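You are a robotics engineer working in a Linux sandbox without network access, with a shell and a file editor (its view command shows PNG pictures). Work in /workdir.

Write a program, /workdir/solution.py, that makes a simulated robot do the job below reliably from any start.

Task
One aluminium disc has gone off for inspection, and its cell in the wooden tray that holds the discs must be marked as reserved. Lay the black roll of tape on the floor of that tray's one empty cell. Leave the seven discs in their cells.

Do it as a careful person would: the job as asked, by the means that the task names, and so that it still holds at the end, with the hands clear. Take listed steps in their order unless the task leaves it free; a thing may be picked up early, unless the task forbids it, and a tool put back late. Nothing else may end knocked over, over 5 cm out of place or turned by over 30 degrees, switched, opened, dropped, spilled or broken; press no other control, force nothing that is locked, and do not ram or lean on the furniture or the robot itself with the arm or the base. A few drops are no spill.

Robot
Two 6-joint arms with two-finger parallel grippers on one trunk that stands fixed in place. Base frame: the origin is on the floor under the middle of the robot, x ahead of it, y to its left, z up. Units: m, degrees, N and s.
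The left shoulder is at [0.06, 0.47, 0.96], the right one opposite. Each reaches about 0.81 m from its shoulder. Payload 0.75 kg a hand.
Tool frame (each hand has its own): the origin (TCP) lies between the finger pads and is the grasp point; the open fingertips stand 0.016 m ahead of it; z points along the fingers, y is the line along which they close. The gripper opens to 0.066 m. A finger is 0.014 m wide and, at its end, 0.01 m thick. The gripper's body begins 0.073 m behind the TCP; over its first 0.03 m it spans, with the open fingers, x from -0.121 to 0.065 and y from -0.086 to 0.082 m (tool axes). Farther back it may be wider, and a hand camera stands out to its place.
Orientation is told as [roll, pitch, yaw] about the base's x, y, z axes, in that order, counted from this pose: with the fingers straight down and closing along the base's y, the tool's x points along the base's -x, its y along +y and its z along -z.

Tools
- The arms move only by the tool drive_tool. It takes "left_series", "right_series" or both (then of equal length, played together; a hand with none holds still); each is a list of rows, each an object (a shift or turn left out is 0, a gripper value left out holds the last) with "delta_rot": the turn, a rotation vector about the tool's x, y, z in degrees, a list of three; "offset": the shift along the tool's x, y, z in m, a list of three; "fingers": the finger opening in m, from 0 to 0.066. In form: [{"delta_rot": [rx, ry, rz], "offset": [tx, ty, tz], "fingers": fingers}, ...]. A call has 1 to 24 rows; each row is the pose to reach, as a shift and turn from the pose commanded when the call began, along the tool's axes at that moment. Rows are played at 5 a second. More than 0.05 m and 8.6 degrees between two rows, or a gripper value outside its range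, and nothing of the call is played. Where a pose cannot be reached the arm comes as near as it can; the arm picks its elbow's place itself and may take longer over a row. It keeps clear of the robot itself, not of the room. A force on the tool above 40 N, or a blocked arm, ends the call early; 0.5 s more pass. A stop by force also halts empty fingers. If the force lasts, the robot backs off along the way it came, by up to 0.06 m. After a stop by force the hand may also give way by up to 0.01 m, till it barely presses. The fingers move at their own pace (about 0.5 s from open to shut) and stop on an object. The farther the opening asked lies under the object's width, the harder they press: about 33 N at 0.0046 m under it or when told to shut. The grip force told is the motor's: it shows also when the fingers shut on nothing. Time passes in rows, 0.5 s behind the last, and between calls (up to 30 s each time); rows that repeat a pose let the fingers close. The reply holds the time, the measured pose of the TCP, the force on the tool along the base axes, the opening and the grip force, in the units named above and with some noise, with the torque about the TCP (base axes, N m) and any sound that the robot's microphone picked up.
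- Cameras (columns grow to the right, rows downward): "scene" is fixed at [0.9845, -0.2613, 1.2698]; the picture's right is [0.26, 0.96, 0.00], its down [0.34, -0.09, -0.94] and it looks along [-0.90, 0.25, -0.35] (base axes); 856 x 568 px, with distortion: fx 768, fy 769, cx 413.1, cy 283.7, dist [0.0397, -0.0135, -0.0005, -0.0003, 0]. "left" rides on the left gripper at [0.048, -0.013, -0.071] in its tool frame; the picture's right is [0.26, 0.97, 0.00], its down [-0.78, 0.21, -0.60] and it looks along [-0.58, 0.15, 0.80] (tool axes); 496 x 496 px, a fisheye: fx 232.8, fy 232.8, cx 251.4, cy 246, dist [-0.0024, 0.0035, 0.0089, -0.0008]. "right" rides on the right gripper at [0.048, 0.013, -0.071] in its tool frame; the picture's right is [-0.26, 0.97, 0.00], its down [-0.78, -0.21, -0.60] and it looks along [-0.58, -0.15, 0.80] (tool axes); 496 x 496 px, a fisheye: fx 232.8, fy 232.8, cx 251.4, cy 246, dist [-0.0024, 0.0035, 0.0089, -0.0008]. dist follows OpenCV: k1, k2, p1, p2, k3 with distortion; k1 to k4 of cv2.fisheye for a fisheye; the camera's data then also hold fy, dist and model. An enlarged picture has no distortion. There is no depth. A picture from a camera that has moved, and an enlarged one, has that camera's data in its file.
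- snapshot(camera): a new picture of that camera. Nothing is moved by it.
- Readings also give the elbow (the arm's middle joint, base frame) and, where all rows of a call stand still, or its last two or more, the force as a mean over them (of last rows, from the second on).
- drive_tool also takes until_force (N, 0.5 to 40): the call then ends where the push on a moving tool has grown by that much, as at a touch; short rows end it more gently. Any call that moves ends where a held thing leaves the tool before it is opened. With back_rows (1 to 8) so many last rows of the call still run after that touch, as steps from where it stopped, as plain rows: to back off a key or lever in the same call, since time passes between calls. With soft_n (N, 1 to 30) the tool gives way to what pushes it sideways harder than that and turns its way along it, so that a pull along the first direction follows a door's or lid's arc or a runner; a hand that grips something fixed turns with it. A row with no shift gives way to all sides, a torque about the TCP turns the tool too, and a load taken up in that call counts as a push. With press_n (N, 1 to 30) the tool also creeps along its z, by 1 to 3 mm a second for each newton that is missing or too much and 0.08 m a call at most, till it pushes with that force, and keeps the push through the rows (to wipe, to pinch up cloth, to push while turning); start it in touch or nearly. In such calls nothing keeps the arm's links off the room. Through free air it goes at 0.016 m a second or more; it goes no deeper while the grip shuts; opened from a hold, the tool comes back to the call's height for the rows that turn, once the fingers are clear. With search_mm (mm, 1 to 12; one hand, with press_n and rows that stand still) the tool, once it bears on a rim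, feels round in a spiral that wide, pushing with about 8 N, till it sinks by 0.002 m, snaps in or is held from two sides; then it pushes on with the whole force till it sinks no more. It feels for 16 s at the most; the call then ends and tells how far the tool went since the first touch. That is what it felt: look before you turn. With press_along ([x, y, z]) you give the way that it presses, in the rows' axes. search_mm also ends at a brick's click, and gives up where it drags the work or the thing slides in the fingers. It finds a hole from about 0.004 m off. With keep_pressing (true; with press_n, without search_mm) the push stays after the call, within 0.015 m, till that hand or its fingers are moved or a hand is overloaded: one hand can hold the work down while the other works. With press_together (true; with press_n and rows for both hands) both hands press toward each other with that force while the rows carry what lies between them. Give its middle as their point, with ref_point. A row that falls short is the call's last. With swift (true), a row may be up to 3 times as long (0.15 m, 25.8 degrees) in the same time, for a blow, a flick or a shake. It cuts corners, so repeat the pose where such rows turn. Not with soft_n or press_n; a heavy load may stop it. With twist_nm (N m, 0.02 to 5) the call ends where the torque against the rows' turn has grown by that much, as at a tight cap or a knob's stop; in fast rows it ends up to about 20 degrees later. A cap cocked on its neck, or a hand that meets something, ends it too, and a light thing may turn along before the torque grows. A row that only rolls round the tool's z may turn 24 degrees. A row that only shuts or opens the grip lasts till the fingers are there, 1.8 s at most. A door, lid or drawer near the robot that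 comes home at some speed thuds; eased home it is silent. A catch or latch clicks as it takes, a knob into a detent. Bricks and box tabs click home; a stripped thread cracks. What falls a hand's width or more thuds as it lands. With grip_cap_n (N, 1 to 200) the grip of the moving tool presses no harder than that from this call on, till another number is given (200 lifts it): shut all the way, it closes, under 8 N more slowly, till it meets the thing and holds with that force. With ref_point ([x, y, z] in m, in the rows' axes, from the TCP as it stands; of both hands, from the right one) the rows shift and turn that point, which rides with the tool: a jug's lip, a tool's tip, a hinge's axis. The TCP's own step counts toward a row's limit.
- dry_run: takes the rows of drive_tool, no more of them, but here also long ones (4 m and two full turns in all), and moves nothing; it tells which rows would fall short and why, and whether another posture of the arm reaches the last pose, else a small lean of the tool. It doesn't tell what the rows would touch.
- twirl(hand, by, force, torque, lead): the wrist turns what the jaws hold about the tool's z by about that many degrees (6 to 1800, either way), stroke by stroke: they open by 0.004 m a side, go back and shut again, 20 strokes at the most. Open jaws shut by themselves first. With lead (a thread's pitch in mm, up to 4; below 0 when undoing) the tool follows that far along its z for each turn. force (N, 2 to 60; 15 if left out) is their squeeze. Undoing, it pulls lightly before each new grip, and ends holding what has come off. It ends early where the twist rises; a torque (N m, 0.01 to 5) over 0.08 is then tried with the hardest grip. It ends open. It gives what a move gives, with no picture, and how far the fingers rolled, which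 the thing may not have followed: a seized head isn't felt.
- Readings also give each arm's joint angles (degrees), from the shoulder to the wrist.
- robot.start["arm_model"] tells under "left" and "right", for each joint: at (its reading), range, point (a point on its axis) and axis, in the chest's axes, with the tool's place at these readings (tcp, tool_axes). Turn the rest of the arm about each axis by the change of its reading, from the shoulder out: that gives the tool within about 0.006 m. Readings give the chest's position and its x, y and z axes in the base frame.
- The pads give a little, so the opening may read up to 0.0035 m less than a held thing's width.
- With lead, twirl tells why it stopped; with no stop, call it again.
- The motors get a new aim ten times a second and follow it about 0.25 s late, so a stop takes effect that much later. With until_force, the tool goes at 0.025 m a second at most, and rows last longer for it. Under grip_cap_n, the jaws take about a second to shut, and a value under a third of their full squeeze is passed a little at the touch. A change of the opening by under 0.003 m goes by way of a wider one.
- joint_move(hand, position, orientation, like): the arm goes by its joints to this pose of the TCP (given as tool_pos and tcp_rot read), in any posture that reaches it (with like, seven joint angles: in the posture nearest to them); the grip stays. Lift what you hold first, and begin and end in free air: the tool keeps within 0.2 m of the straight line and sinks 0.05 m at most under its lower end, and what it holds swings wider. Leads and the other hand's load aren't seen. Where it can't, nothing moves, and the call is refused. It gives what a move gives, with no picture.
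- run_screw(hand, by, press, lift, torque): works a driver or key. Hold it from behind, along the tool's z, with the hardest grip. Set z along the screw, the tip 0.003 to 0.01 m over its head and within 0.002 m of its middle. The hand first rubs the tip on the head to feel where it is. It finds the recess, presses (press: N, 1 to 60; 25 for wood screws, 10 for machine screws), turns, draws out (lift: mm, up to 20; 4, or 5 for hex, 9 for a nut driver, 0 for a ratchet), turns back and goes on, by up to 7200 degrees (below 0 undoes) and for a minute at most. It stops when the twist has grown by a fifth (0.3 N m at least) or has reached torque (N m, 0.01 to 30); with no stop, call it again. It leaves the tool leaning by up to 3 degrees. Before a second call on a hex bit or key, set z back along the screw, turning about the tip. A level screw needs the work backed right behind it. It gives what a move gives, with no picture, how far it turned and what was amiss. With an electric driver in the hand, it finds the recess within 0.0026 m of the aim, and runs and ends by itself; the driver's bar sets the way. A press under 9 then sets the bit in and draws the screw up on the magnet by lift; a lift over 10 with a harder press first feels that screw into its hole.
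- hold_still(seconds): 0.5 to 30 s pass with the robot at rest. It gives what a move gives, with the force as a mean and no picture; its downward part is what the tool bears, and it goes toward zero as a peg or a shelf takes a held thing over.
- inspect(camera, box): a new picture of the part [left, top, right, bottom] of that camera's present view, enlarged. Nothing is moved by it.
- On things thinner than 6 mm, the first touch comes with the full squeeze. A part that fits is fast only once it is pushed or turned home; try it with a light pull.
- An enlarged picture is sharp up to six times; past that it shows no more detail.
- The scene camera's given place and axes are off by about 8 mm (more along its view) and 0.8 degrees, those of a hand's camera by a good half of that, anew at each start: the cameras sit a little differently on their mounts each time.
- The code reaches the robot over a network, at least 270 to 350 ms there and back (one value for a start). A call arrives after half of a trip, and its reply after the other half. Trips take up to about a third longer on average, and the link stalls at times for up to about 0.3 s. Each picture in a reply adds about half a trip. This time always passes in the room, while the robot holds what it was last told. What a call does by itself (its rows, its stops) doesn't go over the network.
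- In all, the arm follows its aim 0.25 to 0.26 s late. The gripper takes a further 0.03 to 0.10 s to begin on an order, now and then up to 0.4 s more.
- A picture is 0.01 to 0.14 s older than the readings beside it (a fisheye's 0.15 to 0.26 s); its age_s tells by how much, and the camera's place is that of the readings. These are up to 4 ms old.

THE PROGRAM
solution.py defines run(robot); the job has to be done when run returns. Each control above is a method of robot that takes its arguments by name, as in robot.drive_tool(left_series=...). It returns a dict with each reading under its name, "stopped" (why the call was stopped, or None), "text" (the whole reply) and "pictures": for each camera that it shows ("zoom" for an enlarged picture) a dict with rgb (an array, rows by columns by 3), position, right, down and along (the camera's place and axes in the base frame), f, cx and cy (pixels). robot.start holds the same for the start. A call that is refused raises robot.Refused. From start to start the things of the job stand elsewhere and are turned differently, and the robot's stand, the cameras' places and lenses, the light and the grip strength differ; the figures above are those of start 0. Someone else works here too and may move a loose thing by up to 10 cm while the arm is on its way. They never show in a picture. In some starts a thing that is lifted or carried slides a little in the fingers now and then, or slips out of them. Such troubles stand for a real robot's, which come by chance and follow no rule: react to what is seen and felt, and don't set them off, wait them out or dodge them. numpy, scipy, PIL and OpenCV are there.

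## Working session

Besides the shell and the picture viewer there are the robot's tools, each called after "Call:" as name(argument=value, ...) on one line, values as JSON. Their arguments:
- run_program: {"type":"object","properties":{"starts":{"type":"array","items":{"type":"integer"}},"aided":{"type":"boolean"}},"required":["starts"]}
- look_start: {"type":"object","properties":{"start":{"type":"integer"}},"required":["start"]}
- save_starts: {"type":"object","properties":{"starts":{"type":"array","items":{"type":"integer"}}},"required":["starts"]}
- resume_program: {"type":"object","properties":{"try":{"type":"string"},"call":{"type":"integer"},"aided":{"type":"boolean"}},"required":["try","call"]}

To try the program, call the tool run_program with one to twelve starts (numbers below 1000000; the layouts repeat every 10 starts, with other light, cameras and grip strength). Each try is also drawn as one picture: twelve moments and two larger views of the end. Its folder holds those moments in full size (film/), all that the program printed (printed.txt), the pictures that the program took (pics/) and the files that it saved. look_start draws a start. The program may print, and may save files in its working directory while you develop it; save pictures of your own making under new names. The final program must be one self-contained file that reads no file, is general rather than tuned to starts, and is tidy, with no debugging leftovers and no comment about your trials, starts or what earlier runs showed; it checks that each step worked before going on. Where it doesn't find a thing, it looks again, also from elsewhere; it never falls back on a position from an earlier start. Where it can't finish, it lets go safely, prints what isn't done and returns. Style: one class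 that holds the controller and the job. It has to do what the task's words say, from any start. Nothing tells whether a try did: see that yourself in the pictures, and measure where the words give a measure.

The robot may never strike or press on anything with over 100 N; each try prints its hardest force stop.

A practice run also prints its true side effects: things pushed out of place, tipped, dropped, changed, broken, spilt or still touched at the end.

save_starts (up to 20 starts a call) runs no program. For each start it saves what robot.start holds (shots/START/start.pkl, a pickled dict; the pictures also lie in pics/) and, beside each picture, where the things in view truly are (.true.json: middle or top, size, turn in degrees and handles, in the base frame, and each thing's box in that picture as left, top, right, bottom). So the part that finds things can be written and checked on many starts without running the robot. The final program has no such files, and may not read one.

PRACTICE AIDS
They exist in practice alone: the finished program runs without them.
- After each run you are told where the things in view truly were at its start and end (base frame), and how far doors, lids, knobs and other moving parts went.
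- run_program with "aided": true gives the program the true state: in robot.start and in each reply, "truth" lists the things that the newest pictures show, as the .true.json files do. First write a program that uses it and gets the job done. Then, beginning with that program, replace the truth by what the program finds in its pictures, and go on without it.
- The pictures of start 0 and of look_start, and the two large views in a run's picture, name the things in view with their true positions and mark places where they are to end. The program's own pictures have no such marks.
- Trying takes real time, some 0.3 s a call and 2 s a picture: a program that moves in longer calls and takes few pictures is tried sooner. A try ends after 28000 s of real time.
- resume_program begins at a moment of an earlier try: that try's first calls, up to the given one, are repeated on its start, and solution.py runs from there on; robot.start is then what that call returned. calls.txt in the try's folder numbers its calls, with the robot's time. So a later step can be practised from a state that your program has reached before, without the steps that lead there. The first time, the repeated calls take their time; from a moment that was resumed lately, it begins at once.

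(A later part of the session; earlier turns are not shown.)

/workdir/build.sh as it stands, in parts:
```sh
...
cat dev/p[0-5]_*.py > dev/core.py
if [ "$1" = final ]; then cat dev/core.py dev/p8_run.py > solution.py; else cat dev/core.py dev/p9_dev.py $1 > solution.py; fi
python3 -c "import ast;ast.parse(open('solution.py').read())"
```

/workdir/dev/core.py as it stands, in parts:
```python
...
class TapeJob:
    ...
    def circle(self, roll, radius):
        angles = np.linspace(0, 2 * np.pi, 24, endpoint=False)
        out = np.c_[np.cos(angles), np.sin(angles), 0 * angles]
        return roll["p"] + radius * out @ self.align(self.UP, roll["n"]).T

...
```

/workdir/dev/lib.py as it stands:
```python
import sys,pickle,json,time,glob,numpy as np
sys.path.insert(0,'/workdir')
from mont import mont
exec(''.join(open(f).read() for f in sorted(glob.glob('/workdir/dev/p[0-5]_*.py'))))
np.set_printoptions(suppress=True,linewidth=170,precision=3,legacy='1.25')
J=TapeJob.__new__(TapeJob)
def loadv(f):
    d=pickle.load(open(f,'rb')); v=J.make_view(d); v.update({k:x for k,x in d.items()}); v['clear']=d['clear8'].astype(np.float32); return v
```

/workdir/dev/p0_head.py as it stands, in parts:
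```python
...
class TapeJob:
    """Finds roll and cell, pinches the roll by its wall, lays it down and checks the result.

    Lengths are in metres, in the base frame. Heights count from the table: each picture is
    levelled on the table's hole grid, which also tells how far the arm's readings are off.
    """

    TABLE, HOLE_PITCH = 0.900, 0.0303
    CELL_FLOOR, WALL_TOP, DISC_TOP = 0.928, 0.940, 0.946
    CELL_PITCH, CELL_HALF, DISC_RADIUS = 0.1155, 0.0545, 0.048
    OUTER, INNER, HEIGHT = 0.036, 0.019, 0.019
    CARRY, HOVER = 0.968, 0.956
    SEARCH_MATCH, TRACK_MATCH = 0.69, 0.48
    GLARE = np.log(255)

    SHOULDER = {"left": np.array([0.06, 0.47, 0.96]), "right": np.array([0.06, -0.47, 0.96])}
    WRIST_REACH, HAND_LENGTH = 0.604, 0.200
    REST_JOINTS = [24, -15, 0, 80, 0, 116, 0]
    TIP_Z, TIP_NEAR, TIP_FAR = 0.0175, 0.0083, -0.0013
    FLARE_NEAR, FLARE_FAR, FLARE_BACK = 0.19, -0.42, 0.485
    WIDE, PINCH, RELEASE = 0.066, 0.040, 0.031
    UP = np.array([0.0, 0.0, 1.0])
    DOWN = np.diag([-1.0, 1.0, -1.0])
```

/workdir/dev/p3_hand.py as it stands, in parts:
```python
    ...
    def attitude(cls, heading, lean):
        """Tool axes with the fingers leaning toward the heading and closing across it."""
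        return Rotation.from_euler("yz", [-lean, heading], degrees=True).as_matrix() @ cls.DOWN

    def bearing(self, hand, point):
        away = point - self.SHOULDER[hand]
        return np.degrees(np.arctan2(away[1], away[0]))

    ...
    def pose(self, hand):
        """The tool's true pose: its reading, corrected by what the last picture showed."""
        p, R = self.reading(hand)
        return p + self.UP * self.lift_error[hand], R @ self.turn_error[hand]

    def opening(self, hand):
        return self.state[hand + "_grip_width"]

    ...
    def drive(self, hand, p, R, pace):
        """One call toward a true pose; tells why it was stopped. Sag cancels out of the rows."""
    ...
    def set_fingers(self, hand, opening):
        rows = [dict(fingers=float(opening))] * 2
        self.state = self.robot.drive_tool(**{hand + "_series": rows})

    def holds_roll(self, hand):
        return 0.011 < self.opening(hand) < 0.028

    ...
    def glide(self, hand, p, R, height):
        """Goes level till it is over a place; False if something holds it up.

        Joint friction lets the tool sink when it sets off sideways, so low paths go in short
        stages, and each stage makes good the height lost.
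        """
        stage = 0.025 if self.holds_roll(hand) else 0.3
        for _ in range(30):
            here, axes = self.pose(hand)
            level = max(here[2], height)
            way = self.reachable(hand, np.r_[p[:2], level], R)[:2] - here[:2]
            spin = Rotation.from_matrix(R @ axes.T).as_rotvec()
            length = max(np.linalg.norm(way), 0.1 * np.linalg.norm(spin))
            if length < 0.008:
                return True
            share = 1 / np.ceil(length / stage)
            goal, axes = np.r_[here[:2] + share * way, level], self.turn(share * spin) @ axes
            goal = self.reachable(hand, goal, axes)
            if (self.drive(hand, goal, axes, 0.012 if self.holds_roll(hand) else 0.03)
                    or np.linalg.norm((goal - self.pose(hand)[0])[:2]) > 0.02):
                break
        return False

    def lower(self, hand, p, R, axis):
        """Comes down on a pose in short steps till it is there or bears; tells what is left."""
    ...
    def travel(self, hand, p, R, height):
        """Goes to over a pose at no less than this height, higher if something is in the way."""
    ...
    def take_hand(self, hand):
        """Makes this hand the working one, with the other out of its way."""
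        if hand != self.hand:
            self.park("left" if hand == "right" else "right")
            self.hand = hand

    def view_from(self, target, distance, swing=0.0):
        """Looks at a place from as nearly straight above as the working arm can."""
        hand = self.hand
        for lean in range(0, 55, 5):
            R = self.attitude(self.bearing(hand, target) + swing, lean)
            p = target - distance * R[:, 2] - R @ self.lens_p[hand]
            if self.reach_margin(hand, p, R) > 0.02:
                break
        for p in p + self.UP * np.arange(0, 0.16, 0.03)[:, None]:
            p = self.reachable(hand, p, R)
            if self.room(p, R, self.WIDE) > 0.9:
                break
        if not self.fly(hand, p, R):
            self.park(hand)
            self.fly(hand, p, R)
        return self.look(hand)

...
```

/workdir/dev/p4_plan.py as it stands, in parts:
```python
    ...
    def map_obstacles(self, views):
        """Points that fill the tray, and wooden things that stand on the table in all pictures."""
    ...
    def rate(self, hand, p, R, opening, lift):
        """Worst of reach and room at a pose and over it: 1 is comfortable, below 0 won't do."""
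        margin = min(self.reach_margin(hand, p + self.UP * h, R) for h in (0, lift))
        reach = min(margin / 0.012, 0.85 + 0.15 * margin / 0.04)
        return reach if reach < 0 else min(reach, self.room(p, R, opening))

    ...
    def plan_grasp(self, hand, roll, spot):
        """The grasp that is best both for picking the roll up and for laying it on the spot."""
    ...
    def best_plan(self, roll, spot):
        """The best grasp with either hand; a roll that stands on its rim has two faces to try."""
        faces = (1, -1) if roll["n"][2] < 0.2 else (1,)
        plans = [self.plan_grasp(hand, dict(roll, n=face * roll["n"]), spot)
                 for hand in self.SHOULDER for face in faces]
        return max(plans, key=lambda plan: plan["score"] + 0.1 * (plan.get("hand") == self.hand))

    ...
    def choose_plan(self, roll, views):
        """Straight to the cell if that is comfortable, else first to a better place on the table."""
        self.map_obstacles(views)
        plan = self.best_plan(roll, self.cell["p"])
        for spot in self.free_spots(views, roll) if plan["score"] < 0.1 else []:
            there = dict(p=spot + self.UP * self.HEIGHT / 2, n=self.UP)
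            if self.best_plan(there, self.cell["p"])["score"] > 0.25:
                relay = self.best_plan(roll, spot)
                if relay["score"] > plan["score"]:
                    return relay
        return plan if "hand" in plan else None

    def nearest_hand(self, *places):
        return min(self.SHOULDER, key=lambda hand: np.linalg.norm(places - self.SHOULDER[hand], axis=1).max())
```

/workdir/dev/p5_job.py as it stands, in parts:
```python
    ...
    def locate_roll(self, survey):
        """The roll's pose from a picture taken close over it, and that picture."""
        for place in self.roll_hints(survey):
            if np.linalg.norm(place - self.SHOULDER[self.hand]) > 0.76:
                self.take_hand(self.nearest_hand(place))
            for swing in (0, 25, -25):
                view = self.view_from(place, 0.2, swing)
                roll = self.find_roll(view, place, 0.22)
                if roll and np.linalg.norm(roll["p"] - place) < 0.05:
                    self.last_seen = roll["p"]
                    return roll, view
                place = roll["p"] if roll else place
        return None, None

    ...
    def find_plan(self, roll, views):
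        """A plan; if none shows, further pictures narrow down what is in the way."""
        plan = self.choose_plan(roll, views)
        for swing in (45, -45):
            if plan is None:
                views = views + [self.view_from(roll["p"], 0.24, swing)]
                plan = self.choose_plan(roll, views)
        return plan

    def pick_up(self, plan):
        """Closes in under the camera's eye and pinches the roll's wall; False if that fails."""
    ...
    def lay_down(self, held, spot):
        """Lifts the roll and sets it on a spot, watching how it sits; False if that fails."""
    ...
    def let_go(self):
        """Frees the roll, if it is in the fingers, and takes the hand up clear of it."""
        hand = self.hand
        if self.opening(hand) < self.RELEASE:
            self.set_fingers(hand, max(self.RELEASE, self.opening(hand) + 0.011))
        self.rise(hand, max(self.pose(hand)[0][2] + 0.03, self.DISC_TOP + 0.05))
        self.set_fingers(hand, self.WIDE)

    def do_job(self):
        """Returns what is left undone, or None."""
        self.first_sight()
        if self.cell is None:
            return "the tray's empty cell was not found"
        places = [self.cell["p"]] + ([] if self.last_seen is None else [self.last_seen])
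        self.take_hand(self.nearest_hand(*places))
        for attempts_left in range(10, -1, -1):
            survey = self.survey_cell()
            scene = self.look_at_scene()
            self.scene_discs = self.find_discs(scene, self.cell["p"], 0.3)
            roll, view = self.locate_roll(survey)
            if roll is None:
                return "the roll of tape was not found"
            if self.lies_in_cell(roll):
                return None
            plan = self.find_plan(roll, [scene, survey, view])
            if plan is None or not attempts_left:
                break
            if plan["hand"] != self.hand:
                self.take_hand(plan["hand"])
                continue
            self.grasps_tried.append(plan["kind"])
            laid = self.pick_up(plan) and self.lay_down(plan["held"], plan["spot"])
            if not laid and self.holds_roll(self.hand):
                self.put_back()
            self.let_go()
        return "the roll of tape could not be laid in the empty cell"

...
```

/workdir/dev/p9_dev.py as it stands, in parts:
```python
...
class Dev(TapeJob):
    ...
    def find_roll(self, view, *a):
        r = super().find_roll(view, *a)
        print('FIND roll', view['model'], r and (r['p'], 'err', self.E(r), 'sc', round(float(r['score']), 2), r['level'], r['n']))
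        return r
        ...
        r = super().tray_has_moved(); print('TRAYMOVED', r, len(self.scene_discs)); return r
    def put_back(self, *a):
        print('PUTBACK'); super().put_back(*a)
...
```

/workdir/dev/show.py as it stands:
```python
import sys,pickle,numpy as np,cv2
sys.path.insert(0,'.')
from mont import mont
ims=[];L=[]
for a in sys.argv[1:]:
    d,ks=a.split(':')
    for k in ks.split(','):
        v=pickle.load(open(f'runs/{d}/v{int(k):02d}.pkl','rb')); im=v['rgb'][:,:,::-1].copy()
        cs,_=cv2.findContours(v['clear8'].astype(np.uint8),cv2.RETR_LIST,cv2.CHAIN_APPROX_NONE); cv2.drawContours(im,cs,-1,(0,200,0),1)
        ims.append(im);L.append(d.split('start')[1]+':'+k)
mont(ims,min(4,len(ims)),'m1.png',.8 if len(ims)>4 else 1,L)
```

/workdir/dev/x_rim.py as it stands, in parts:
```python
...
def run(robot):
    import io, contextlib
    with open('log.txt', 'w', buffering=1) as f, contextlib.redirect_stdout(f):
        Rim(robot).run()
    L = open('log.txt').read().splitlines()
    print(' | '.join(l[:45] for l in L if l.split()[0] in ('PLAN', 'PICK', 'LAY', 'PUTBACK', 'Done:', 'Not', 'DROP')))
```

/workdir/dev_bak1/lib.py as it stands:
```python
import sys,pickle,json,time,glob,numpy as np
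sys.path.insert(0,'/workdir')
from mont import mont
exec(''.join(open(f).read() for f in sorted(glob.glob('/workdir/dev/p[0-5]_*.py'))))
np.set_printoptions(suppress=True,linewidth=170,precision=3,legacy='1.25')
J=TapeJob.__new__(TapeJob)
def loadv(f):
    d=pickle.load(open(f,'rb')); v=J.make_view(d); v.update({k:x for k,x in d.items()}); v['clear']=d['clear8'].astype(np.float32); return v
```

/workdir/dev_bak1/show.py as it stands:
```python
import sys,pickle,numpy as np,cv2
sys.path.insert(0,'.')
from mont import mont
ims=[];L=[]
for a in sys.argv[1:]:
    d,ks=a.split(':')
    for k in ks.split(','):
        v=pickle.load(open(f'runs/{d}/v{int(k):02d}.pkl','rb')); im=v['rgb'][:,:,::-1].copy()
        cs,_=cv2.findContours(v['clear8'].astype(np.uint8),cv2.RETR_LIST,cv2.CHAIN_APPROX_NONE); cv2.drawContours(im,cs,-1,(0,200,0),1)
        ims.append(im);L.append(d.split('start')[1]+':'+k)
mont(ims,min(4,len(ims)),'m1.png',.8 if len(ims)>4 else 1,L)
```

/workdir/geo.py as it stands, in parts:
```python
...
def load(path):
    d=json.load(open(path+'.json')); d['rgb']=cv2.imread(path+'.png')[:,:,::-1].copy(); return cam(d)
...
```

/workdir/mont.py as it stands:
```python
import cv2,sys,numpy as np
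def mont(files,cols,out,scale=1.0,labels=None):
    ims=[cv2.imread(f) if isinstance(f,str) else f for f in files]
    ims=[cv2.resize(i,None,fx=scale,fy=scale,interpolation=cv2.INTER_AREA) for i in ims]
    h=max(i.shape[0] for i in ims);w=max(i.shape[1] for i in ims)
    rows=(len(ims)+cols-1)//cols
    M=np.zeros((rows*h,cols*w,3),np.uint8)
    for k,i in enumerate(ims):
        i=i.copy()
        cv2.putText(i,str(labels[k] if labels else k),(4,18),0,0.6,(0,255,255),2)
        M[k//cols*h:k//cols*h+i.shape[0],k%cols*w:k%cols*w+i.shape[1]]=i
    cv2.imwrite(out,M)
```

View /workdir/runs/018_start43/film.png

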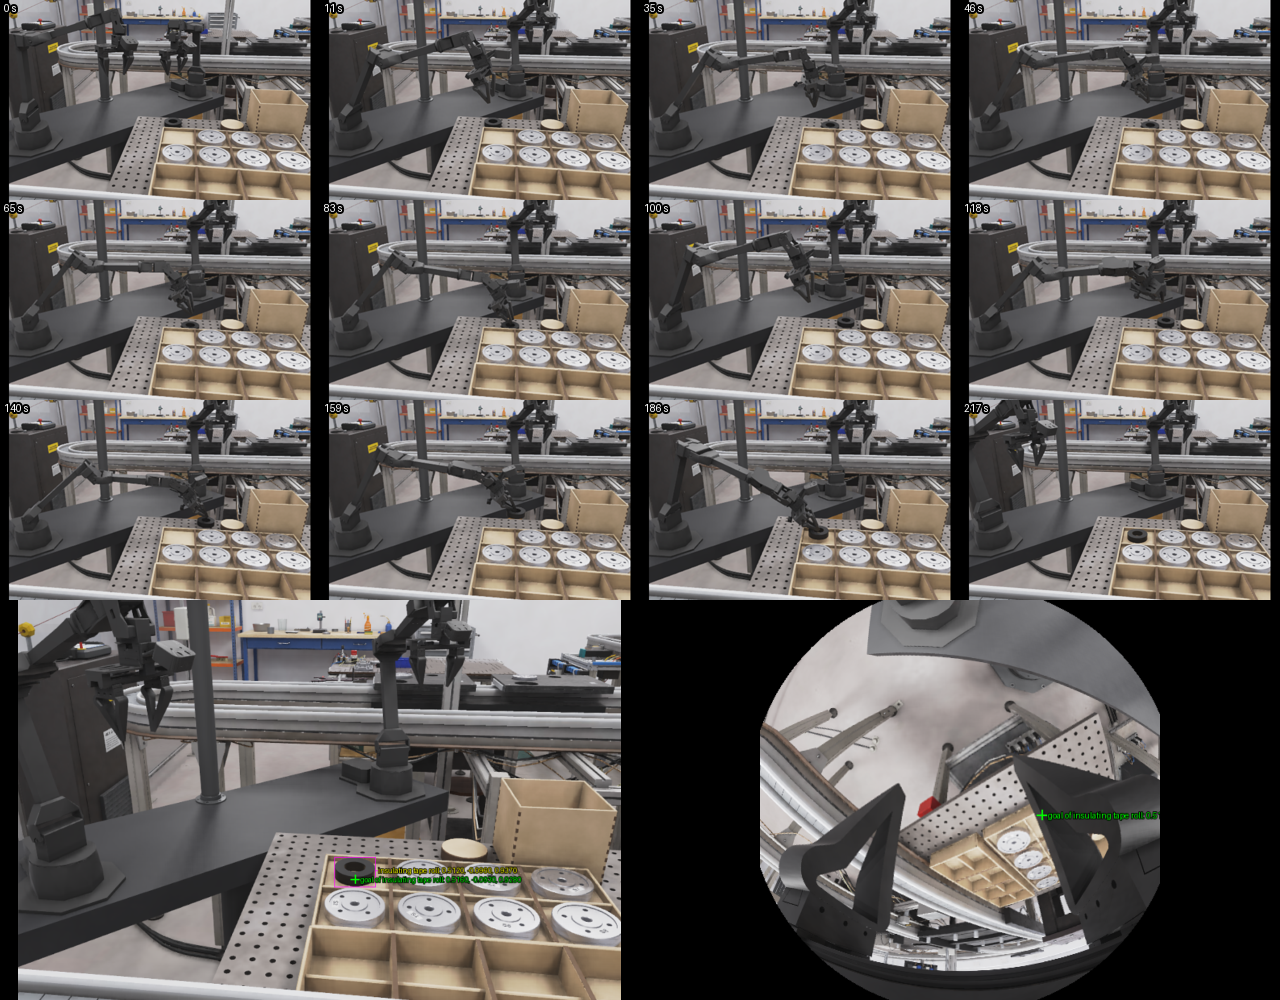

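```bash
cd /workdir; grep -v '^  drive' runs/018_start43/log.txt | cut -c1-200; grep -h 'drive' runs/018_*/log.txt | awk '{for(i=1;i<=NF;i++) if($i=="mg") print $(i+1)}' | sort -n | head -20 | tr '\n' ' '; python3 - <<'EOF'
import re,glob,numpy as np
for f in sorted(glob.glob('/workdir/runs/018_*/log.txt')):
    F=[np.linalg.norm(eval(m)) for m in re.findall(r' F (\[[^\]]*\])',open(f).read())]
    print(f[-16:-8], round(max(F),1), np.round(sorted(F)[-4:],0))
EOF
```

```text
FIND cell radial (array([ 0.513, -0.088,  0.928]), 'err', array([-2.5,  4.9,  0. ]), 'sc', 1.0, 7)
FIND cell radial (array([ 0.524, -0.099,  0.928]), 'err', array([ 7.6, -5.5,  0. ]), 'sc', 1.0, 7)
FIND roll radial None
LOOK v00 #4 right True tool [ 0.507 -0.127  1.098] E [1.3 2.2 1.7] dz -4.3 lens [ 4.6  4.5 -4.3] 0.64 TAPE [0.383, -0.001, 0.909] 0
FIND cell fisheye (array([ 0.515, -0.094,  0.928]), 'err', array([-1.2, -0.7,  0. ]), 'sc', 1.0, 7)
FIND roll fisheye (array([0.383, 0.   , 0.909]), 'err', array([-0.3,  1.2,  0.5]), 'sc', 0.85, True, array([0., 0., 1.]))
LOOK v01 #7 right True tool [ 0.398 -0.008  1.05 ] E [1.1 2.4 1.5] dz -4.5 lens [ 4.5  4.5 -3.9] 0.72 TAPE [0.383, -0.001, 0.909] 0
FIND roll fisheye (array([0.382, 0.003, 0.909]), 'err', array([-1.3,  3.7,  0.5]), 'sc', 0.75, True, array([0., 0., 1.]))
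INCELL False [162.5  24.1 -18.5]
PLAN ('right', 'sc', 0.9, 'lean', 15.0, 'side', 1.0, 'swing', 0, array([ 0.515, -0.094,  0.928])) cpu 2.8
LOWER left 0.8
LOOK v02 #16 right True tool [ 0.403 -0.011  0.985] E [1.3 2.5 1.5] dz -4.3 lens [ 4.5  4.5 -3.9] 0.72 TAPE [0.453, 0.03, 0.909] 0
TRACK [-72.6 -18.8   0.5] 0.17
PICK False 0.0398
LOOK v03 #20 right True tool [ 0.502 -0.122  1.092] E [1.1 2.4 1.6] dz -5.0 lens [ 4.6  4.5 -4. ] 0.74 TAPE [0.453, 0.03, 0.909] 0
FIND cell fisheye (array([ 0.514, -0.094,  0.928]), 'err', array([-1.6, -1. ,  0. ]), 'sc', 1.0, 7)
FIND roll fisheye (array([0.451, 0.032, 0.909]), 'err', array([-2.4,  1.7,  0.5]), 'sc', 0.8, True, array([0., 0., 1.]))
LOOK v04 #24 right True tool [0.448 0.007 1.048] E [0.9 2.2 1.3] dz -6.1 lens [ 4.6  4.5 -4. ] 0.74 TAPE [0.453, 0.03, 0.909] 0
FIND roll fisheye (array([0.451, 0.034, 0.909]), 'err', array([-2.1,  3.6,  0.5]), 'sc', 0.79, True, array([0., 0., 1.]))
INCELL False [134.6 -46.9 -18.5]
PLAN ('right', 'sc', 0.81, 'lean', 35.0, 'side', -1.0, 'swing', -15, array([ 0.514, -0.094,  0.928])) cpu 2.5
LOWER left 0.9
LOOK v05 #32 right True tool [0.433 0.052 0.986] E [1.7 1.5 1.1] dz -5.4 lens [ 4.6  4.5 -4. ] 0.74 TAPE [0.453, 0.03, 0.909] 0
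TRACK [-3.4  3.8  0.5] 0.82
LOWER left -0.7
LOOK v06 #42 right True tool [0.433 0.053 0.954] E [1.7 1.6 1. ] dz -5.1 lens [ 4.6  4.5 -4. ] 0.74 TAPE [0.453, 0.03, 0.909] 0
TRACK [-3.8  3.7  0.5] 0.77
LOWER left -1.9
PICK True 0.0189
HOLD None 0.0
LAY False 0.0
LOOK v07 #58 right True tool [ 0.501 -0.123  1.099] E [1.1 2.3 1.7] dz -5.0 lens [ 4.6  4.5 -4. ] 0.74 TAPE [0.46, 0.114, 0.909] 0
FIND cell fisheye (array([ 0.515, -0.094,  0.928]), 'err', array([-0.8, -0.6,  0. ]), 'sc', 1.0, 7)
FIND roll fisheye None
LOOK v08 #62 right True tool [0.448 0.008 1.048] E [0.9 2.2 1.2] dz -6.2 lens [ 4.6  4.5 -4. ] 0.74 TAPE [0.46, 0.114, 0.909] 0
FIND roll fisheye (array([0.458, 0.117, 0.909]), 'err', array([-1.7,  3.1,  0.5]), 'sc', 0.78, True, array([0., 0., 1.]))
LOOK v09 #64 right True tool [0.46  0.059 1.028] E [-1.   2.7  1.3] dz -8.2 lens [ 4.6  4.5 -4. ] 0.74 TAPE [0.46, 0.114, 0.909] 0
FIND roll fisheye (array([0.462, 0.115, 0.909]), 'err', array([ 1.7,  1.4, -0.5]), 'sc', 0.64, False, array([-0.034,  0.038,  0.999]))
INCELL False [ 184.5 -111.8  -19.5]
PLAN ('right', 'sc', 0.61, 'lean', 45.0, 'side', -1.0, 'swing', 0, array([ 0.515, -0.094,  0.928])) cpu 3.4
LOWER left -12.7
LOOK v10 #71 right True tool [0.436 0.13  0.97 ] E [0.8 2.2 1. ] dz -7.3 lens [ 4.6  4.5 -4. ] 0.74 TAPE [0.46, 0.114, 0.909] 0
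TRACK [-2.1  3.5  0.4] 0.83
LOWER left -3.7
LOOK v11 #78 right True tool [0.436 0.129 0.95 ] E [0.5 2.4 0.8] dz -7.7 lens [ 4.6  4.5 -4. ] 0.74 TAPE [0.46, 0.114, 0.909] 0
TRACK [-1.3  2.6  0.6] 0.83
LOWER left -0.8
PICK True 0.0192
LOOK v12 #89 right True tool [0.437 0.126 0.991] E [0.6 2.2 1. ] dz -8.0 lens [ 4.6  4.5 -4. ] 0.74 TAPE [0.462, 0.114, 0.978] 0
HOLD [  5.7 -25.4  13.7] was [  8.2 -24.5  12.7] lean 45.4 side 0.7 sc 0.7 err [-0.5  3.  -0.1] tilt 1.0
WAY (0.9, 'swing', 15, 'extra', 0.0, array([ 3.26 , -2.318,  0.   ]))
TRAYMOVED False 6
LOWER left -0.6
LOOK v13 #110 right True tool [ 0.495 -0.087  0.981] E [-1.7  2.1  0.7] dz -5.8 lens [ 4.6  4.5 -4. ] 0.74 TAPE [0.516, -0.092, 0.967] 3
HOLD [  5.7 -25.3  13.2] was [  5.7 -25.4  13.7] lean 44.7 side 0.0 sc 0.73 err [ 2.9 -3.   0.4] tilt 3.0
LOWER left 1.1
LAY True 0.0191
LOOK v14 #127 right True tool [ 0.502 -0.121  1.106] E [1.2 2.2 1.6] dz -4.3 lens [ 4.6  4.5 -4. ] 0.74 TAPE [0.512, -0.096, 0.937] 0
FIND cell fisheye (array([ 0.514, -0.094,  0.928]), 'err', array([-1.6, -0.6,  0. ]), 'sc', 0.57, 7)
FIND roll fisheye (array([ 0.51 , -0.093,  0.938]), 'err', array([-1.5,  3.3,  0.5]), 'sc', 0.83, True, array([0., 0., 1.]))
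LOOK v15 #130 right True tool [ 0.509 -0.108  1.076] E [1.1 2.4 1.5] dz -4.3 lens [ 4.6  4.5 -4. ] 0.74 TAPE [0.512, -0.096, 0.937] 0
FIND roll fisheye (array([ 0.511, -0.093,  0.938]), 'err', array([-1.1,  2.8,  0.5]), 'sc', 0.82, True, array([0., 0., 1.]))
INCELL True [2.8 2.2 9.5]
Done: the roll lies in the empty cell.
1 2 3 3 3 4 4 4 4 4 5 5 5 5 6 6 6 7 7 7 _start40 33.2 [31. 32. 32. 33.]
_start41 33.1 [30. 31. 31. 33.]
_start42 34.4 [32. 32. 34. 34.]
_start43 40.0 [34. 35. 37. 40.]
_start44 34.1 [32. 32. 33. 34.]
_start45 33.4 [29. 29. 30. 33.]
_start46 25.8 [19. 22. 25. 26.]
_start47 32.2 [31. 31. 31. 32.]
_start48 28.8 [26. 27. 28. 29.]
_start49 27.7 [20. 21. 22. 28.]
```

```bash
cd /workdir; cat > dev/t_slip.py <<'EOF'
from lib import *
import re
for f in sorted(glob.glob('runs/0*/log.txt')):
    if f[5:8] in ('011','013','012'): continue
    L=[l for l in open(f) if not l.startswith('  drive')]
    last=None;plan=None;slip=False
    for l in L:
        if l.startswith('PLAN'): plan=l
        if l.startswith('LOOK'):
            m=re.search(r'LOOK v(\d+).*TAPE (\[.*\]) (\S+)',l)
            if not m: continue
            cur=(int(m[1]),np.array(eval(m[2])),m[3])
            if slip:
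                v=pickle.load(open(f.replace('log.txt',f'v{last[0]:02d}.pkl'),'rb'))
                p,R=v['tool']; y=R[:,1]; fw=np.cross(y,[0,0,1]); d=cur[1]-last[1]
                print(f[5:16],'from',last[1],'to',cur[1],'tilt',cur[2],'along y',round(d@y,3),'fwd',round(d@fw,3),'hold y',round((last[1]-p)@y,3),plan[5:60].strip())
                slip=False
            last=cur
        if re.match(r'LAY False 0\.00|LAY False 0.0$',l.strip()): slip=True
EOF
OMP_NUM_THREADS=1 PYTHONPATH=dev python3 dev/t_slip.py; sed -n '/v09/,/v11/p' runs/018_start43/log.txt | cut -c1-150
```

```text
LOOK v09 #64 right True tool [0.46  0.059 1.028] E [-1.   2.7  1.3] dz -8.2 lens [ 4.6  4.5 -4. ] 0.74 TAPE [0.46, 0.114, 0.909] 0
FIND roll fisheye (array([0.462, 0.115, 0.909]), 'err', array([ 1.7,  1.4, -0.5]), 'sc', 0.64, False, array([-0.034,  0.038,  0.999]))
INCELL False [ 184.5 -111.8  -19.5]
PLAN ('right', 'sc', 0.61, 'lean', 45.0, 'side', -1.0, 'swing', 0, array([ 0.515, -0.094,  0.928])) cpu 3.4
  drive #66 r 119.7 by [-24.  68.   0.] err [ 1.8 -2.3 -0.8] 0.2 F [-16.0, -29.2, -8.9] w 0.04 mg 5 
  drive #67 r 121.3 by [ -1.   4. -12.] err [0.2 0.6 3.5] 0.2 F [-3.8, -9.7, 1.1] w 0.04 mg 5 
  drive #68 r 122.8 by [  0.   0. -10.] err [  0.2   1.4 -16.3] 1.2 F [13.7, 21.6, 6.7] w 0.04 mg 8 
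  drive #69 r 124.2 by [ 0.  0. -5.] err [0.2 0.9 0. ] 0.1 F [13.2, 22.1, 6.2] w 0.04 mg 9 
  drive #70 r 125.7 by [-1. -3. -5.] err [ -0.9   0.9 -15.2] 1.1 F [19.6, 34.7, 3.8] w 0.04 mg 14 
LOWER left -12.7
LOOK v10 #71 right True tool [0.436 0.13  0.97 ] E [0.8 2.2 1. ] dz -7.3 lens [ 4.6  4.5 -4. ] 0.74 TAPE [0.46, 0.114, 0.909] 0
TRACK [-2.1  3.5  0.4] 0.83
  drive #72 r 128.1 by [ 0. -0. -5.] err [-1.2  1.   1. ] 0.2 F [18.5, 31.4, 2.8] w 0.04 mg 22 
  drive #73 r 129.5 by [ 0. -0. -5.] err [ 0.2 -0.1  3. ] 0.2 F [17.1, 30.1, 2.8] w 0.04 mg 23 
  drive #74 r 130.9 by [ 0. -0. -5.] err [-0.2 -0.  -1. ] 0.0 F [18.0, 29.3, 1.8] w 0.04 mg 25 
  drive #75 r 132.2 by [ 0. -0. -4.] err [-0.  -0.2  1.8] 0.1 F [15.8, 29.3, 1.9] w 0.04 mg 26 
  drive #76 r 133.4 by [ 0. -0. -3.] err [0.4 0.3 2.3] 0.2 F [15.5, 27.0, 1.4] w 0.04 mg 26 
  drive #77 r 134.6 by [ 0. -0. -3.] err [-0.5 -0.6 -1.8] 0.2 F [12.6, 22.9, 0.2] w 0.04 mg 28 
LOWER left -3.7
LOOK v11 #78 right True tool [0.436 0.129 0.95 ] E [0.5 2.4 0.8] dz -7.7 lens [ 4.6  4.5 -4. ] 0.74 TAPE [0.46, 0.114, 0.909] 0Traceback (most recent call last):
  File "/workdir/dev/t_slip.py", line 1, in <module>
    from lib import *
  File "/workdir/dev/lib.py", line 3, in <module>
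    from mont import mont
  File "/workdir/mont.py", line 1, in <module>
    import cv2,sys,numpy as np
ModuleNotFoundError: No module named 'cv2'
```

```bash
cd /workdir; OMP_NUM_THREADS=1 python3 dev/t_slip.py
```

```text
008_start14 from [0.487 0.06  0.909] to [0.504 0.053 0.909] tilt 0 along y -0.009 fwd 0.016 hold y 0.031 ('right', 'sc', 0.7, 'lean', 45.0, 'side', 1.0, 'swing'
008_start17 from [ 0.426 -0.005  0.909] to [ 0.427 -0.011  0.909] tilt 0 along y -0.004 fwd -0.004 hold y 0.017 ('right', 'sc', 0.91, 'lean', 15.0, 'side', 1.0, 'swing
010_start29 from [0.327 0.239 0.909] to [0.344 0.246 0.909] tilt 0 along y 0.017 fwd 0.008 hold y 0.028 ('left', 'sc', 0.94, 'lean', 10.0, 'side', 1.0, 'swing'
018_start43 from [0.453 0.03  0.909] to [0.46  0.114 0.909] tilt 0 along y 0.063 fwd 0.056 hold y -0.029 ('right', 'sc', 0.81, 'lean', 35.0, 'side', -1.0, 'swin
```

```bash
cd /workdir; for s in 19 26; do echo == $s; sed -n '/DROP/,$p' runs/013_start$s/log.txt | grep -v '^  drive' | sed 's/lens.*TAPE/TAPE/; s/ E \[[^]]*\]//' | cut -c1-170 | head -42; done; python3 dev/show.py 013_start19:5,6,7,8 013_start26:5,6,7,8
```

```text
== 19
DROP rim 0.3777696878343148 -75 -90
LOWER left 0.1
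LOOK v05 #65 left True tool [0.502 0.253 1.109] dz 0.0 TAPE [0.328, 0.239, 0.936] 90
FIND cell fisheye (array([0.481, 0.253, 0.928]), 'err', array([0.3, 0.3, 0. ]), 'sc', 1.0, 4)
FIND roll fisheye None
LOOK v06 #68 left True tool [0.371 0.213 1.039] dz -0.7 TAPE [0.328, 0.239, 0.936] 90
FIND roll fisheye None
LOOK v07 #70 left True tool [0.374 0.235 1.041] dz -1.0 TAPE [0.328, 0.239, 0.936] 90
FIND roll fisheye None
LOOK v08 #72 left True tool [0.352 0.2   1.049] dz -1.0 TAPE [0.328, 0.239, 0.936] 90
FIND roll fisheye None
FIND roll radial None
LOOK v09 #75 left True tool [0.522 0.242 1.059] dz -3.2 TAPE [0.328, 0.239, 0.936] 90
FIND roll fisheye None
LOOK v10 #77 left True tool [0.522 0.262 1.047] dz -0.3 TAPE [0.328, 0.239, 0.936] 90
FIND roll fisheye None
LOOK v11 #79 left True tool [0.51  0.235 1.075] dz 0.2 TAPE [0.328, 0.239, 0.936] 90
FIND roll fisheye None
LOOK v12 #81 left True tool [0.234 0.088 1.13 ] dz -1.2 TAPE [0.328, 0.239, 0.936] 90
FIND roll fisheye None
LOOK v13 #83 left True tool [0.377 0.204 1.15 ] dz -2.5 TAPE [0.328, 0.239, 0.936] 90
FIND roll fisheye None
LOOK v14 #85 left False tool [0.473 0.398 1.139] dz -2.5 TAPE [0.328, 0.239, 0.936] 90
FIND roll fisheye None
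LOOK v15 #87 left True tool [0.441 0.648 1.141] dz -1.3 TAPE [0.328, 0.239, 0.936] 90
FIND roll fisheye None
LOOK v16 #90 right False tool [ 0.24  -0.093  1.135] dz 0.0 TAPE [0.328, 0.239, 0.936] 90
FIND roll fisheye (array([0.314, 0.281, 0.947]), 'err', array([-13.9,  41.7,  10.7]), 'sc', 0.83, False, array([-0.209,  0.978,  0.013]))
LOOK v17 #93 left True tool [0.359 0.263 1.079] dz -0.4 TAPE [0.328, 0.239, 0.936] 90
FIND roll fisheye None
LOOK v18 #95 left True tool [0.368 0.277 1.07 ] dz -0.7 TAPE [0.328, 0.239, 0.936] 90
FIND roll fisheye None
LOOK v19 #97 left True tool [0.345 0.245 1.08 ] dz -0.8 TAPE [0.328, 0.239, 0.936] 90
FIND roll fisheye None
LOOK v20 #99 right False tool [ 0.379 -0.203  1.145] dz 0.0 TAPE [0.328, 0.239, 0.936] 90
FIND roll fisheye None
LOOK v21 #101 right False tool [ 0.476 -0.396  1.139] dz 0.0 TAPE [0.328, 0.239, 0.936] 90
FIND roll fisheye None
LOOK v22 #103 right False tool [ 0.44  -0.645  1.139] dz 0.0 TAPE [0.328, 0.239, 0.936] 90
FIND roll fisheye None
Not done: the roll of tape was not found.
== 26
DROP rim 0.10094486876661232 -45 -90
LOWER left 0.2
LOOK v05 #65 right True tool [ 0.537 -0.153  1.101] dz 5.6 TAPE [0.48, -0.214, 0.935] 90
FIND cell fisheye (array([ 0.567, -0.118,  0.928]), 'err', array([ 0.7, -4.4,  0. ]), 'sc', 1.0, 7)
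FIND roll fisheye None
LOOK v06 #68 right True tool [ 0.507 -0.217  1.044] dz 2.7 TAPE [0.48, -0.214, 0.935] 90
FIND roll fisheye None
LOOK v07 #70 right True tool [ 0.5   -0.21   1.044] dz 2.7 TAPE [0.48, -0.214, 0.935] 90
FIND roll fisheye None
LOOK v08 #72 right True tool [ 0.501 -0.23   1.051] dz 1.4 TAPE [0.48, -0.214, 0.935] 90
FIND roll fisheye None
FIND roll radial None
LOOK v09 #75 right True tool [ 0.554 -0.148  1.078] dz 5.2 TAPE [0.48, -0.214, 0.935] 90
FIND roll fisheye None
LOOK v10 #77 right True tool [ 0.561 -0.151  1.06 ] dz 7.3 TAPE [0.48, -0.214, 0.935] 90
FIND roll fisheye None
LOOK v11 #79 right True tool [ 0.533 -0.138  1.061] dz 2.4 TAPE [0.48, -0.214, 0.935] 90
FIND roll fisheye None
LOOK v12 #81 right True tool [ 0.24  -0.085  1.128] dz 4.3 TAPE [0.48, -0.214, 0.935] 90
FIND roll fisheye None
LOOK v13 #83 right True tool [ 0.378 -0.203  1.151] dz 4.1 TAPE [0.48, -0.214, 0.935] 90
FIND roll fisheye (array([ 0.483, -0.218,  0.935]), 'err', array([ 3.5, -4.1, -0.1]), 'sc', 0.58, False, array([ 0.698, -0.716,  0.01 ]))
LOOK v14 #85 right True tool [ 0.511 -0.214  1.067] dz 2.1 TAPE [0.48, -0.214, 0.935] 90
FIND roll fisheye None
LOOK v15 #87 right True tool [ 0.507 -0.206  1.071] dz 2.4 TAPE [0.48, -0.214, 0.935] 90
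FIND roll fisheye None
LOOK v16 #89 right True tool [ 0.51  -0.227  1.072] dz 1.3 TAPE [0.48, -0.214, 0.935] 90
FIND roll fisheye None
LOOK v17 #91 right True tool [ 0.478 -0.396  1.131] dz 3.1 TAPE [0.48, -0.214, 0.935] 90
FIND roll fisheye None
LOOK v18 #93 right True tool [ 0.434 -0.649  1.138] dz -5.2 TAPE [0.48, -0.214, 0.935] 90
FIND roll fisheye None
LOOK v19 #96 left True tool [0.239 0.091 1.137] dz 0.2 TAPE [0.48, -0.214, 0.935] 90
FIND roll fisheye (array([ 0.499, -0.215,  0.921]), 'err', array([ 18.8,  -1.1, -14.3]), 'sc', 0.9, False, array([-0.688,  0.531,  0.495]))
LOOK v20 #99 right True tool [ 0.515 -0.221  1.064] dz 2.4 TAPE [0.48, -0.214, 0.935] 90
FIND roll fisheye None
LOOK v21 #101 right True tool [ 0.517 -0.209  1.058] dz 3.9 TAPE [0.48, -0.214, 0.935] 90
FIND roll fisheye None
LOOK v22 #103 right True tool [ 0.513 -0.227  1.053] dz 1.5 TAPE [0.48, -0.214, 0.935] 90
FIND roll fisheye None
LOOK v23 #105 left True tool [0.377 0.204 1.143] dz 0.0 TAPE [0.48, -0.214, 0.935] 90
FIND roll fisheye None
```

View /workdir/m1.png

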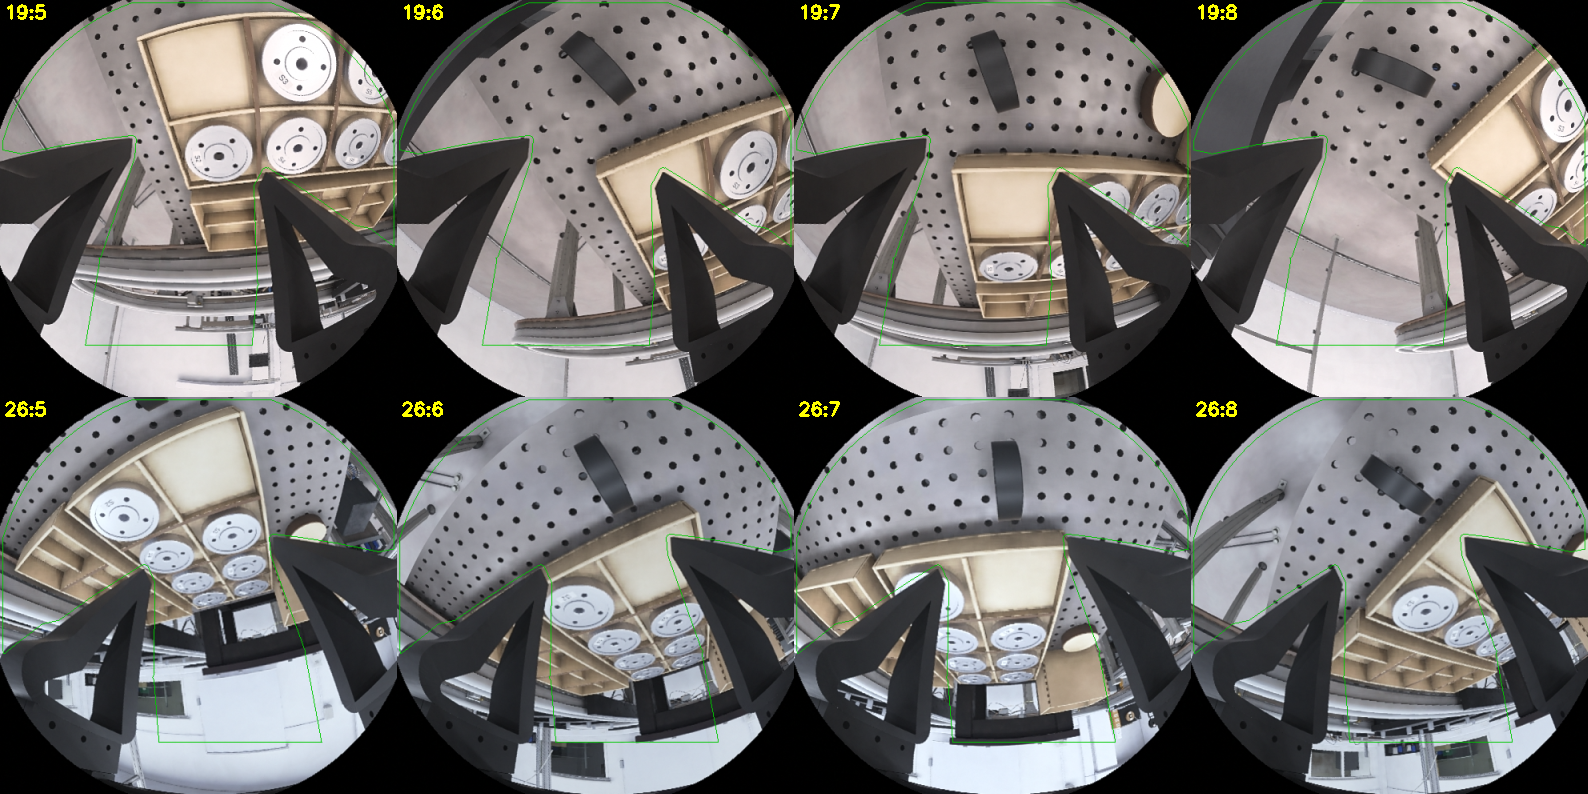

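```bash
cd /workdir; cp -r dev dev_bak2; python3 - <<'EOF'
f='dev/p3_hand.py'; s=open(f).read()
s=s.replace('''    def view_from(self, target, distance, swing=0.0):
        """Looks at a place from as nearly straight above as the working arm can."""
        hand = self.hand
        for lean in range(0, 55, 5):
''','''    def view_from(self, target, distance, swing=0, slant=0):
        """Looks at a place from as near to this slant, 0 being straight above, as the arm can."""
        hand = self.hand
        for lean in range(slant, 55, 5):
''')
s=s.replace('''        stage = 0.025 if self.holds_roll(hand) else 0.3
''','''        stage, pace = (0.025, 0.012) if self.opening(hand) < self.HELD[1] else (0.3, 0.03)
''')
s=s.replace('''            if (self.drive(hand, goal, axes, 0.012 if self.holds_roll(hand) else 0.03)
                    or np.linalg.norm((goal - self.pose(hand)[0])[:2]) > 0.02):
''','''            if self.drive(hand, goal, axes, pace) or np.linalg.norm((goal - self.pose(hand)[0])[:2]) > 0.02:
''')
s=s.replace("return 0.011 < self.opening(hand) < 0.028","return self.HELD[0] < self.opening(hand) < self.HELD[1]")
open(f,'w').write(s)
f='dev/p0_head.py'; s=open(f).read()
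s=s.replace('''    WIDE, PINCH, RELEASE = 0.066, 0.040, 0.031
''','''    WIDE, PINCH, RELEASE, HELD = 0.066, 0.040, 0.031, (0.011, 0.028)
''')
open(f,'w').write(s)
f='dev/p4_plan.py'; s=open(f).read()
s=s.replace('''        """The best grasp with either hand; a roll that stands on its rim has two faces to try."""
        faces = (1, -1) if roll["n"][2] < 0.2 else (1,)
        plans = [self.plan_grasp(hand, dict(roll, n=face * roll["n"]), spot)
                 for hand in self.SHOULDER for face in faces]
''','''        """The best grasp with either hand, the working one being preferred."""
        plans = [self.plan_grasp(hand, roll, spot) for hand in self.SHOULDER]
''')
s=s.replace('''        self.map_obstacles(views)
        plan = self.best_plan(roll, self.cell["p"])
''','''        plan = self.best_plan(roll, self.cell["p"])
''')
open(f,'w').write(s)
f='dev/p5_job.py'; s=open(f).read()
s=s.replace('''            for swing in (0, 25, -25):
                view = self.view_from(place, 0.2, swing)
                roll = self.find_roll(view, place, 0.22)
                if roll and np.linalg.norm(roll["p"] - place) < 0.05:
                    self.last_seen = roll["p"]
                    return roll, view
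                place = roll["p"] if roll else place
''','''            slants = [(0, 0), (45, 35), (-45, 35)]
            for _ in range(5):
                view = self.view_from(place, 0.2, *slants[0])
                roll = self.find_roll(view, place, 0.22)
                if roll and np.linalg.norm(roll["p"] - place) < 0.05:
                    self.last_seen = roll["p"]
                    return roll, view
                place, slants = (roll["p"], slants) if roll else (place, slants[1:])
                if not slants:
                    break
''')
s=s.replace('''        plan = self.choose_plan(roll, views)
        for swing in (45, -45):
            if plan is None:
                views = views + [self.view_from(roll["p"], 0.24, swing)]
                plan = self.choose_plan(roll, views)
        return plan
''','''        self.map_obstacles(views)
        if roll["n"][2] < self.STEEP:
            return None
        plan = self.choose_plan(roll, views)
        for swing in (45, -45):
            if plan is None:
                views = views + [self.view_from(roll["p"], 0.24, swing)]
                self.map_obstacles(views)
                plan = self.choose_plan(roll, views)
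        return plan

    def tip_over(self, roll, view):
        """Nudges a roll that stands too steeply to be pinched over toward bare table."""
        hand, holes = self.hand, view.get("holes", np.zeros((0, 3)))
        top = max(self.circle(roll, self.OUTER), key=lambda point: point[2])
        axis = roll["n"] * [1, 1, 0] / np.hypot(*roll["n"][:2])

        def bareness(way):
            landing = roll["p"] + 0.05 * way
            return ((np.linalg.norm(holes - landing, axis=1) < 0.065).sum()
                    - np.linalg.norm(landing - self.cell["p"]))

        way = max((axis, -axis), key=bareness)
        tips = top - 0.010 * self.UP + way * np.array([[-0.04], [0.02]])
        for lean in range(0, 55, 5):
            R = self.attitude(self.bearing(hand, top), lean)
            start, end = tips - R @ [0, 0, self.TIP_Z]
            if min(self.rate(hand, p, R, 0, 0.04) for p in (start, end)) > 0.5:
                self.set_fingers(hand, 0)
                if (self.travel(hand, start, R, start[2] + 0.04)
                        and self.lower(hand, start, R, self.UP) < 0.005):
                    self.glide(hand, end, R, end[2])
                return
''')
s=s.replace('''            if plan is None or not attempts_left:
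                break
            if plan["hand"] != self.hand:
                self.take_hand(plan["hand"])
                continue
            self.grasps_tried.append(plan["kind"])
            laid = self.pick_up(plan) and self.lay_down(plan["held"], plan["spot"])
            if not laid and self.holds_roll(self.hand):
                self.put_back()
            self.let_go()
''','''            if not attempts_left or (plan is None and roll["n"][2] > 0.9):
                break
            if plan is None:
                self.tip_over(roll, view)
            elif plan["hand"] != self.hand:
                self.take_hand(plan["hand"])
                continue
            else:
                self.grasps_tried.append(plan["kind"])
                laid = self.pick_up(plan) and self.lay_down(plan["held"], plan["spot"])
                if not laid and self.holds_roll(self.hand):
                    self.put_back()
            self.let_go()
''')
open(f,'w').write(s)
f='dev/p0_head.py'; s=open(f).read()
s=s.replace('''    SEARCH_MATCH, TRACK_MATCH = 0.69, 0.48
''','''    SEARCH_MATCH, TRACK_MATCH = 0.69, 0.48
    STEEP = np.cos(np.radians(66))
''')
open(f,'w').write(s)
f='dev/p9_dev.py'; s=open(f).read()
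s=s.replace('''    def put_back(self, *a):''','''    def tip_over(self, *a):
        print('TIP'); super().tip_over(*a)
    def put_back(self, *a):''').replace("'PUTBACK', 'Done:'","'PUTBACK', 'TIP', 'Done:'")
open(f,'w').write(s)
f='dev/x_rim.py'; s=open(f).read()
s=s.replace("'PUTBACK', 'Done:'","'PUTBACK', 'TIP', 'Done:'")
open(f,'w').write(s)
EOF
sh build.sh dev/x_rim.py
```

```text
(no output)
```

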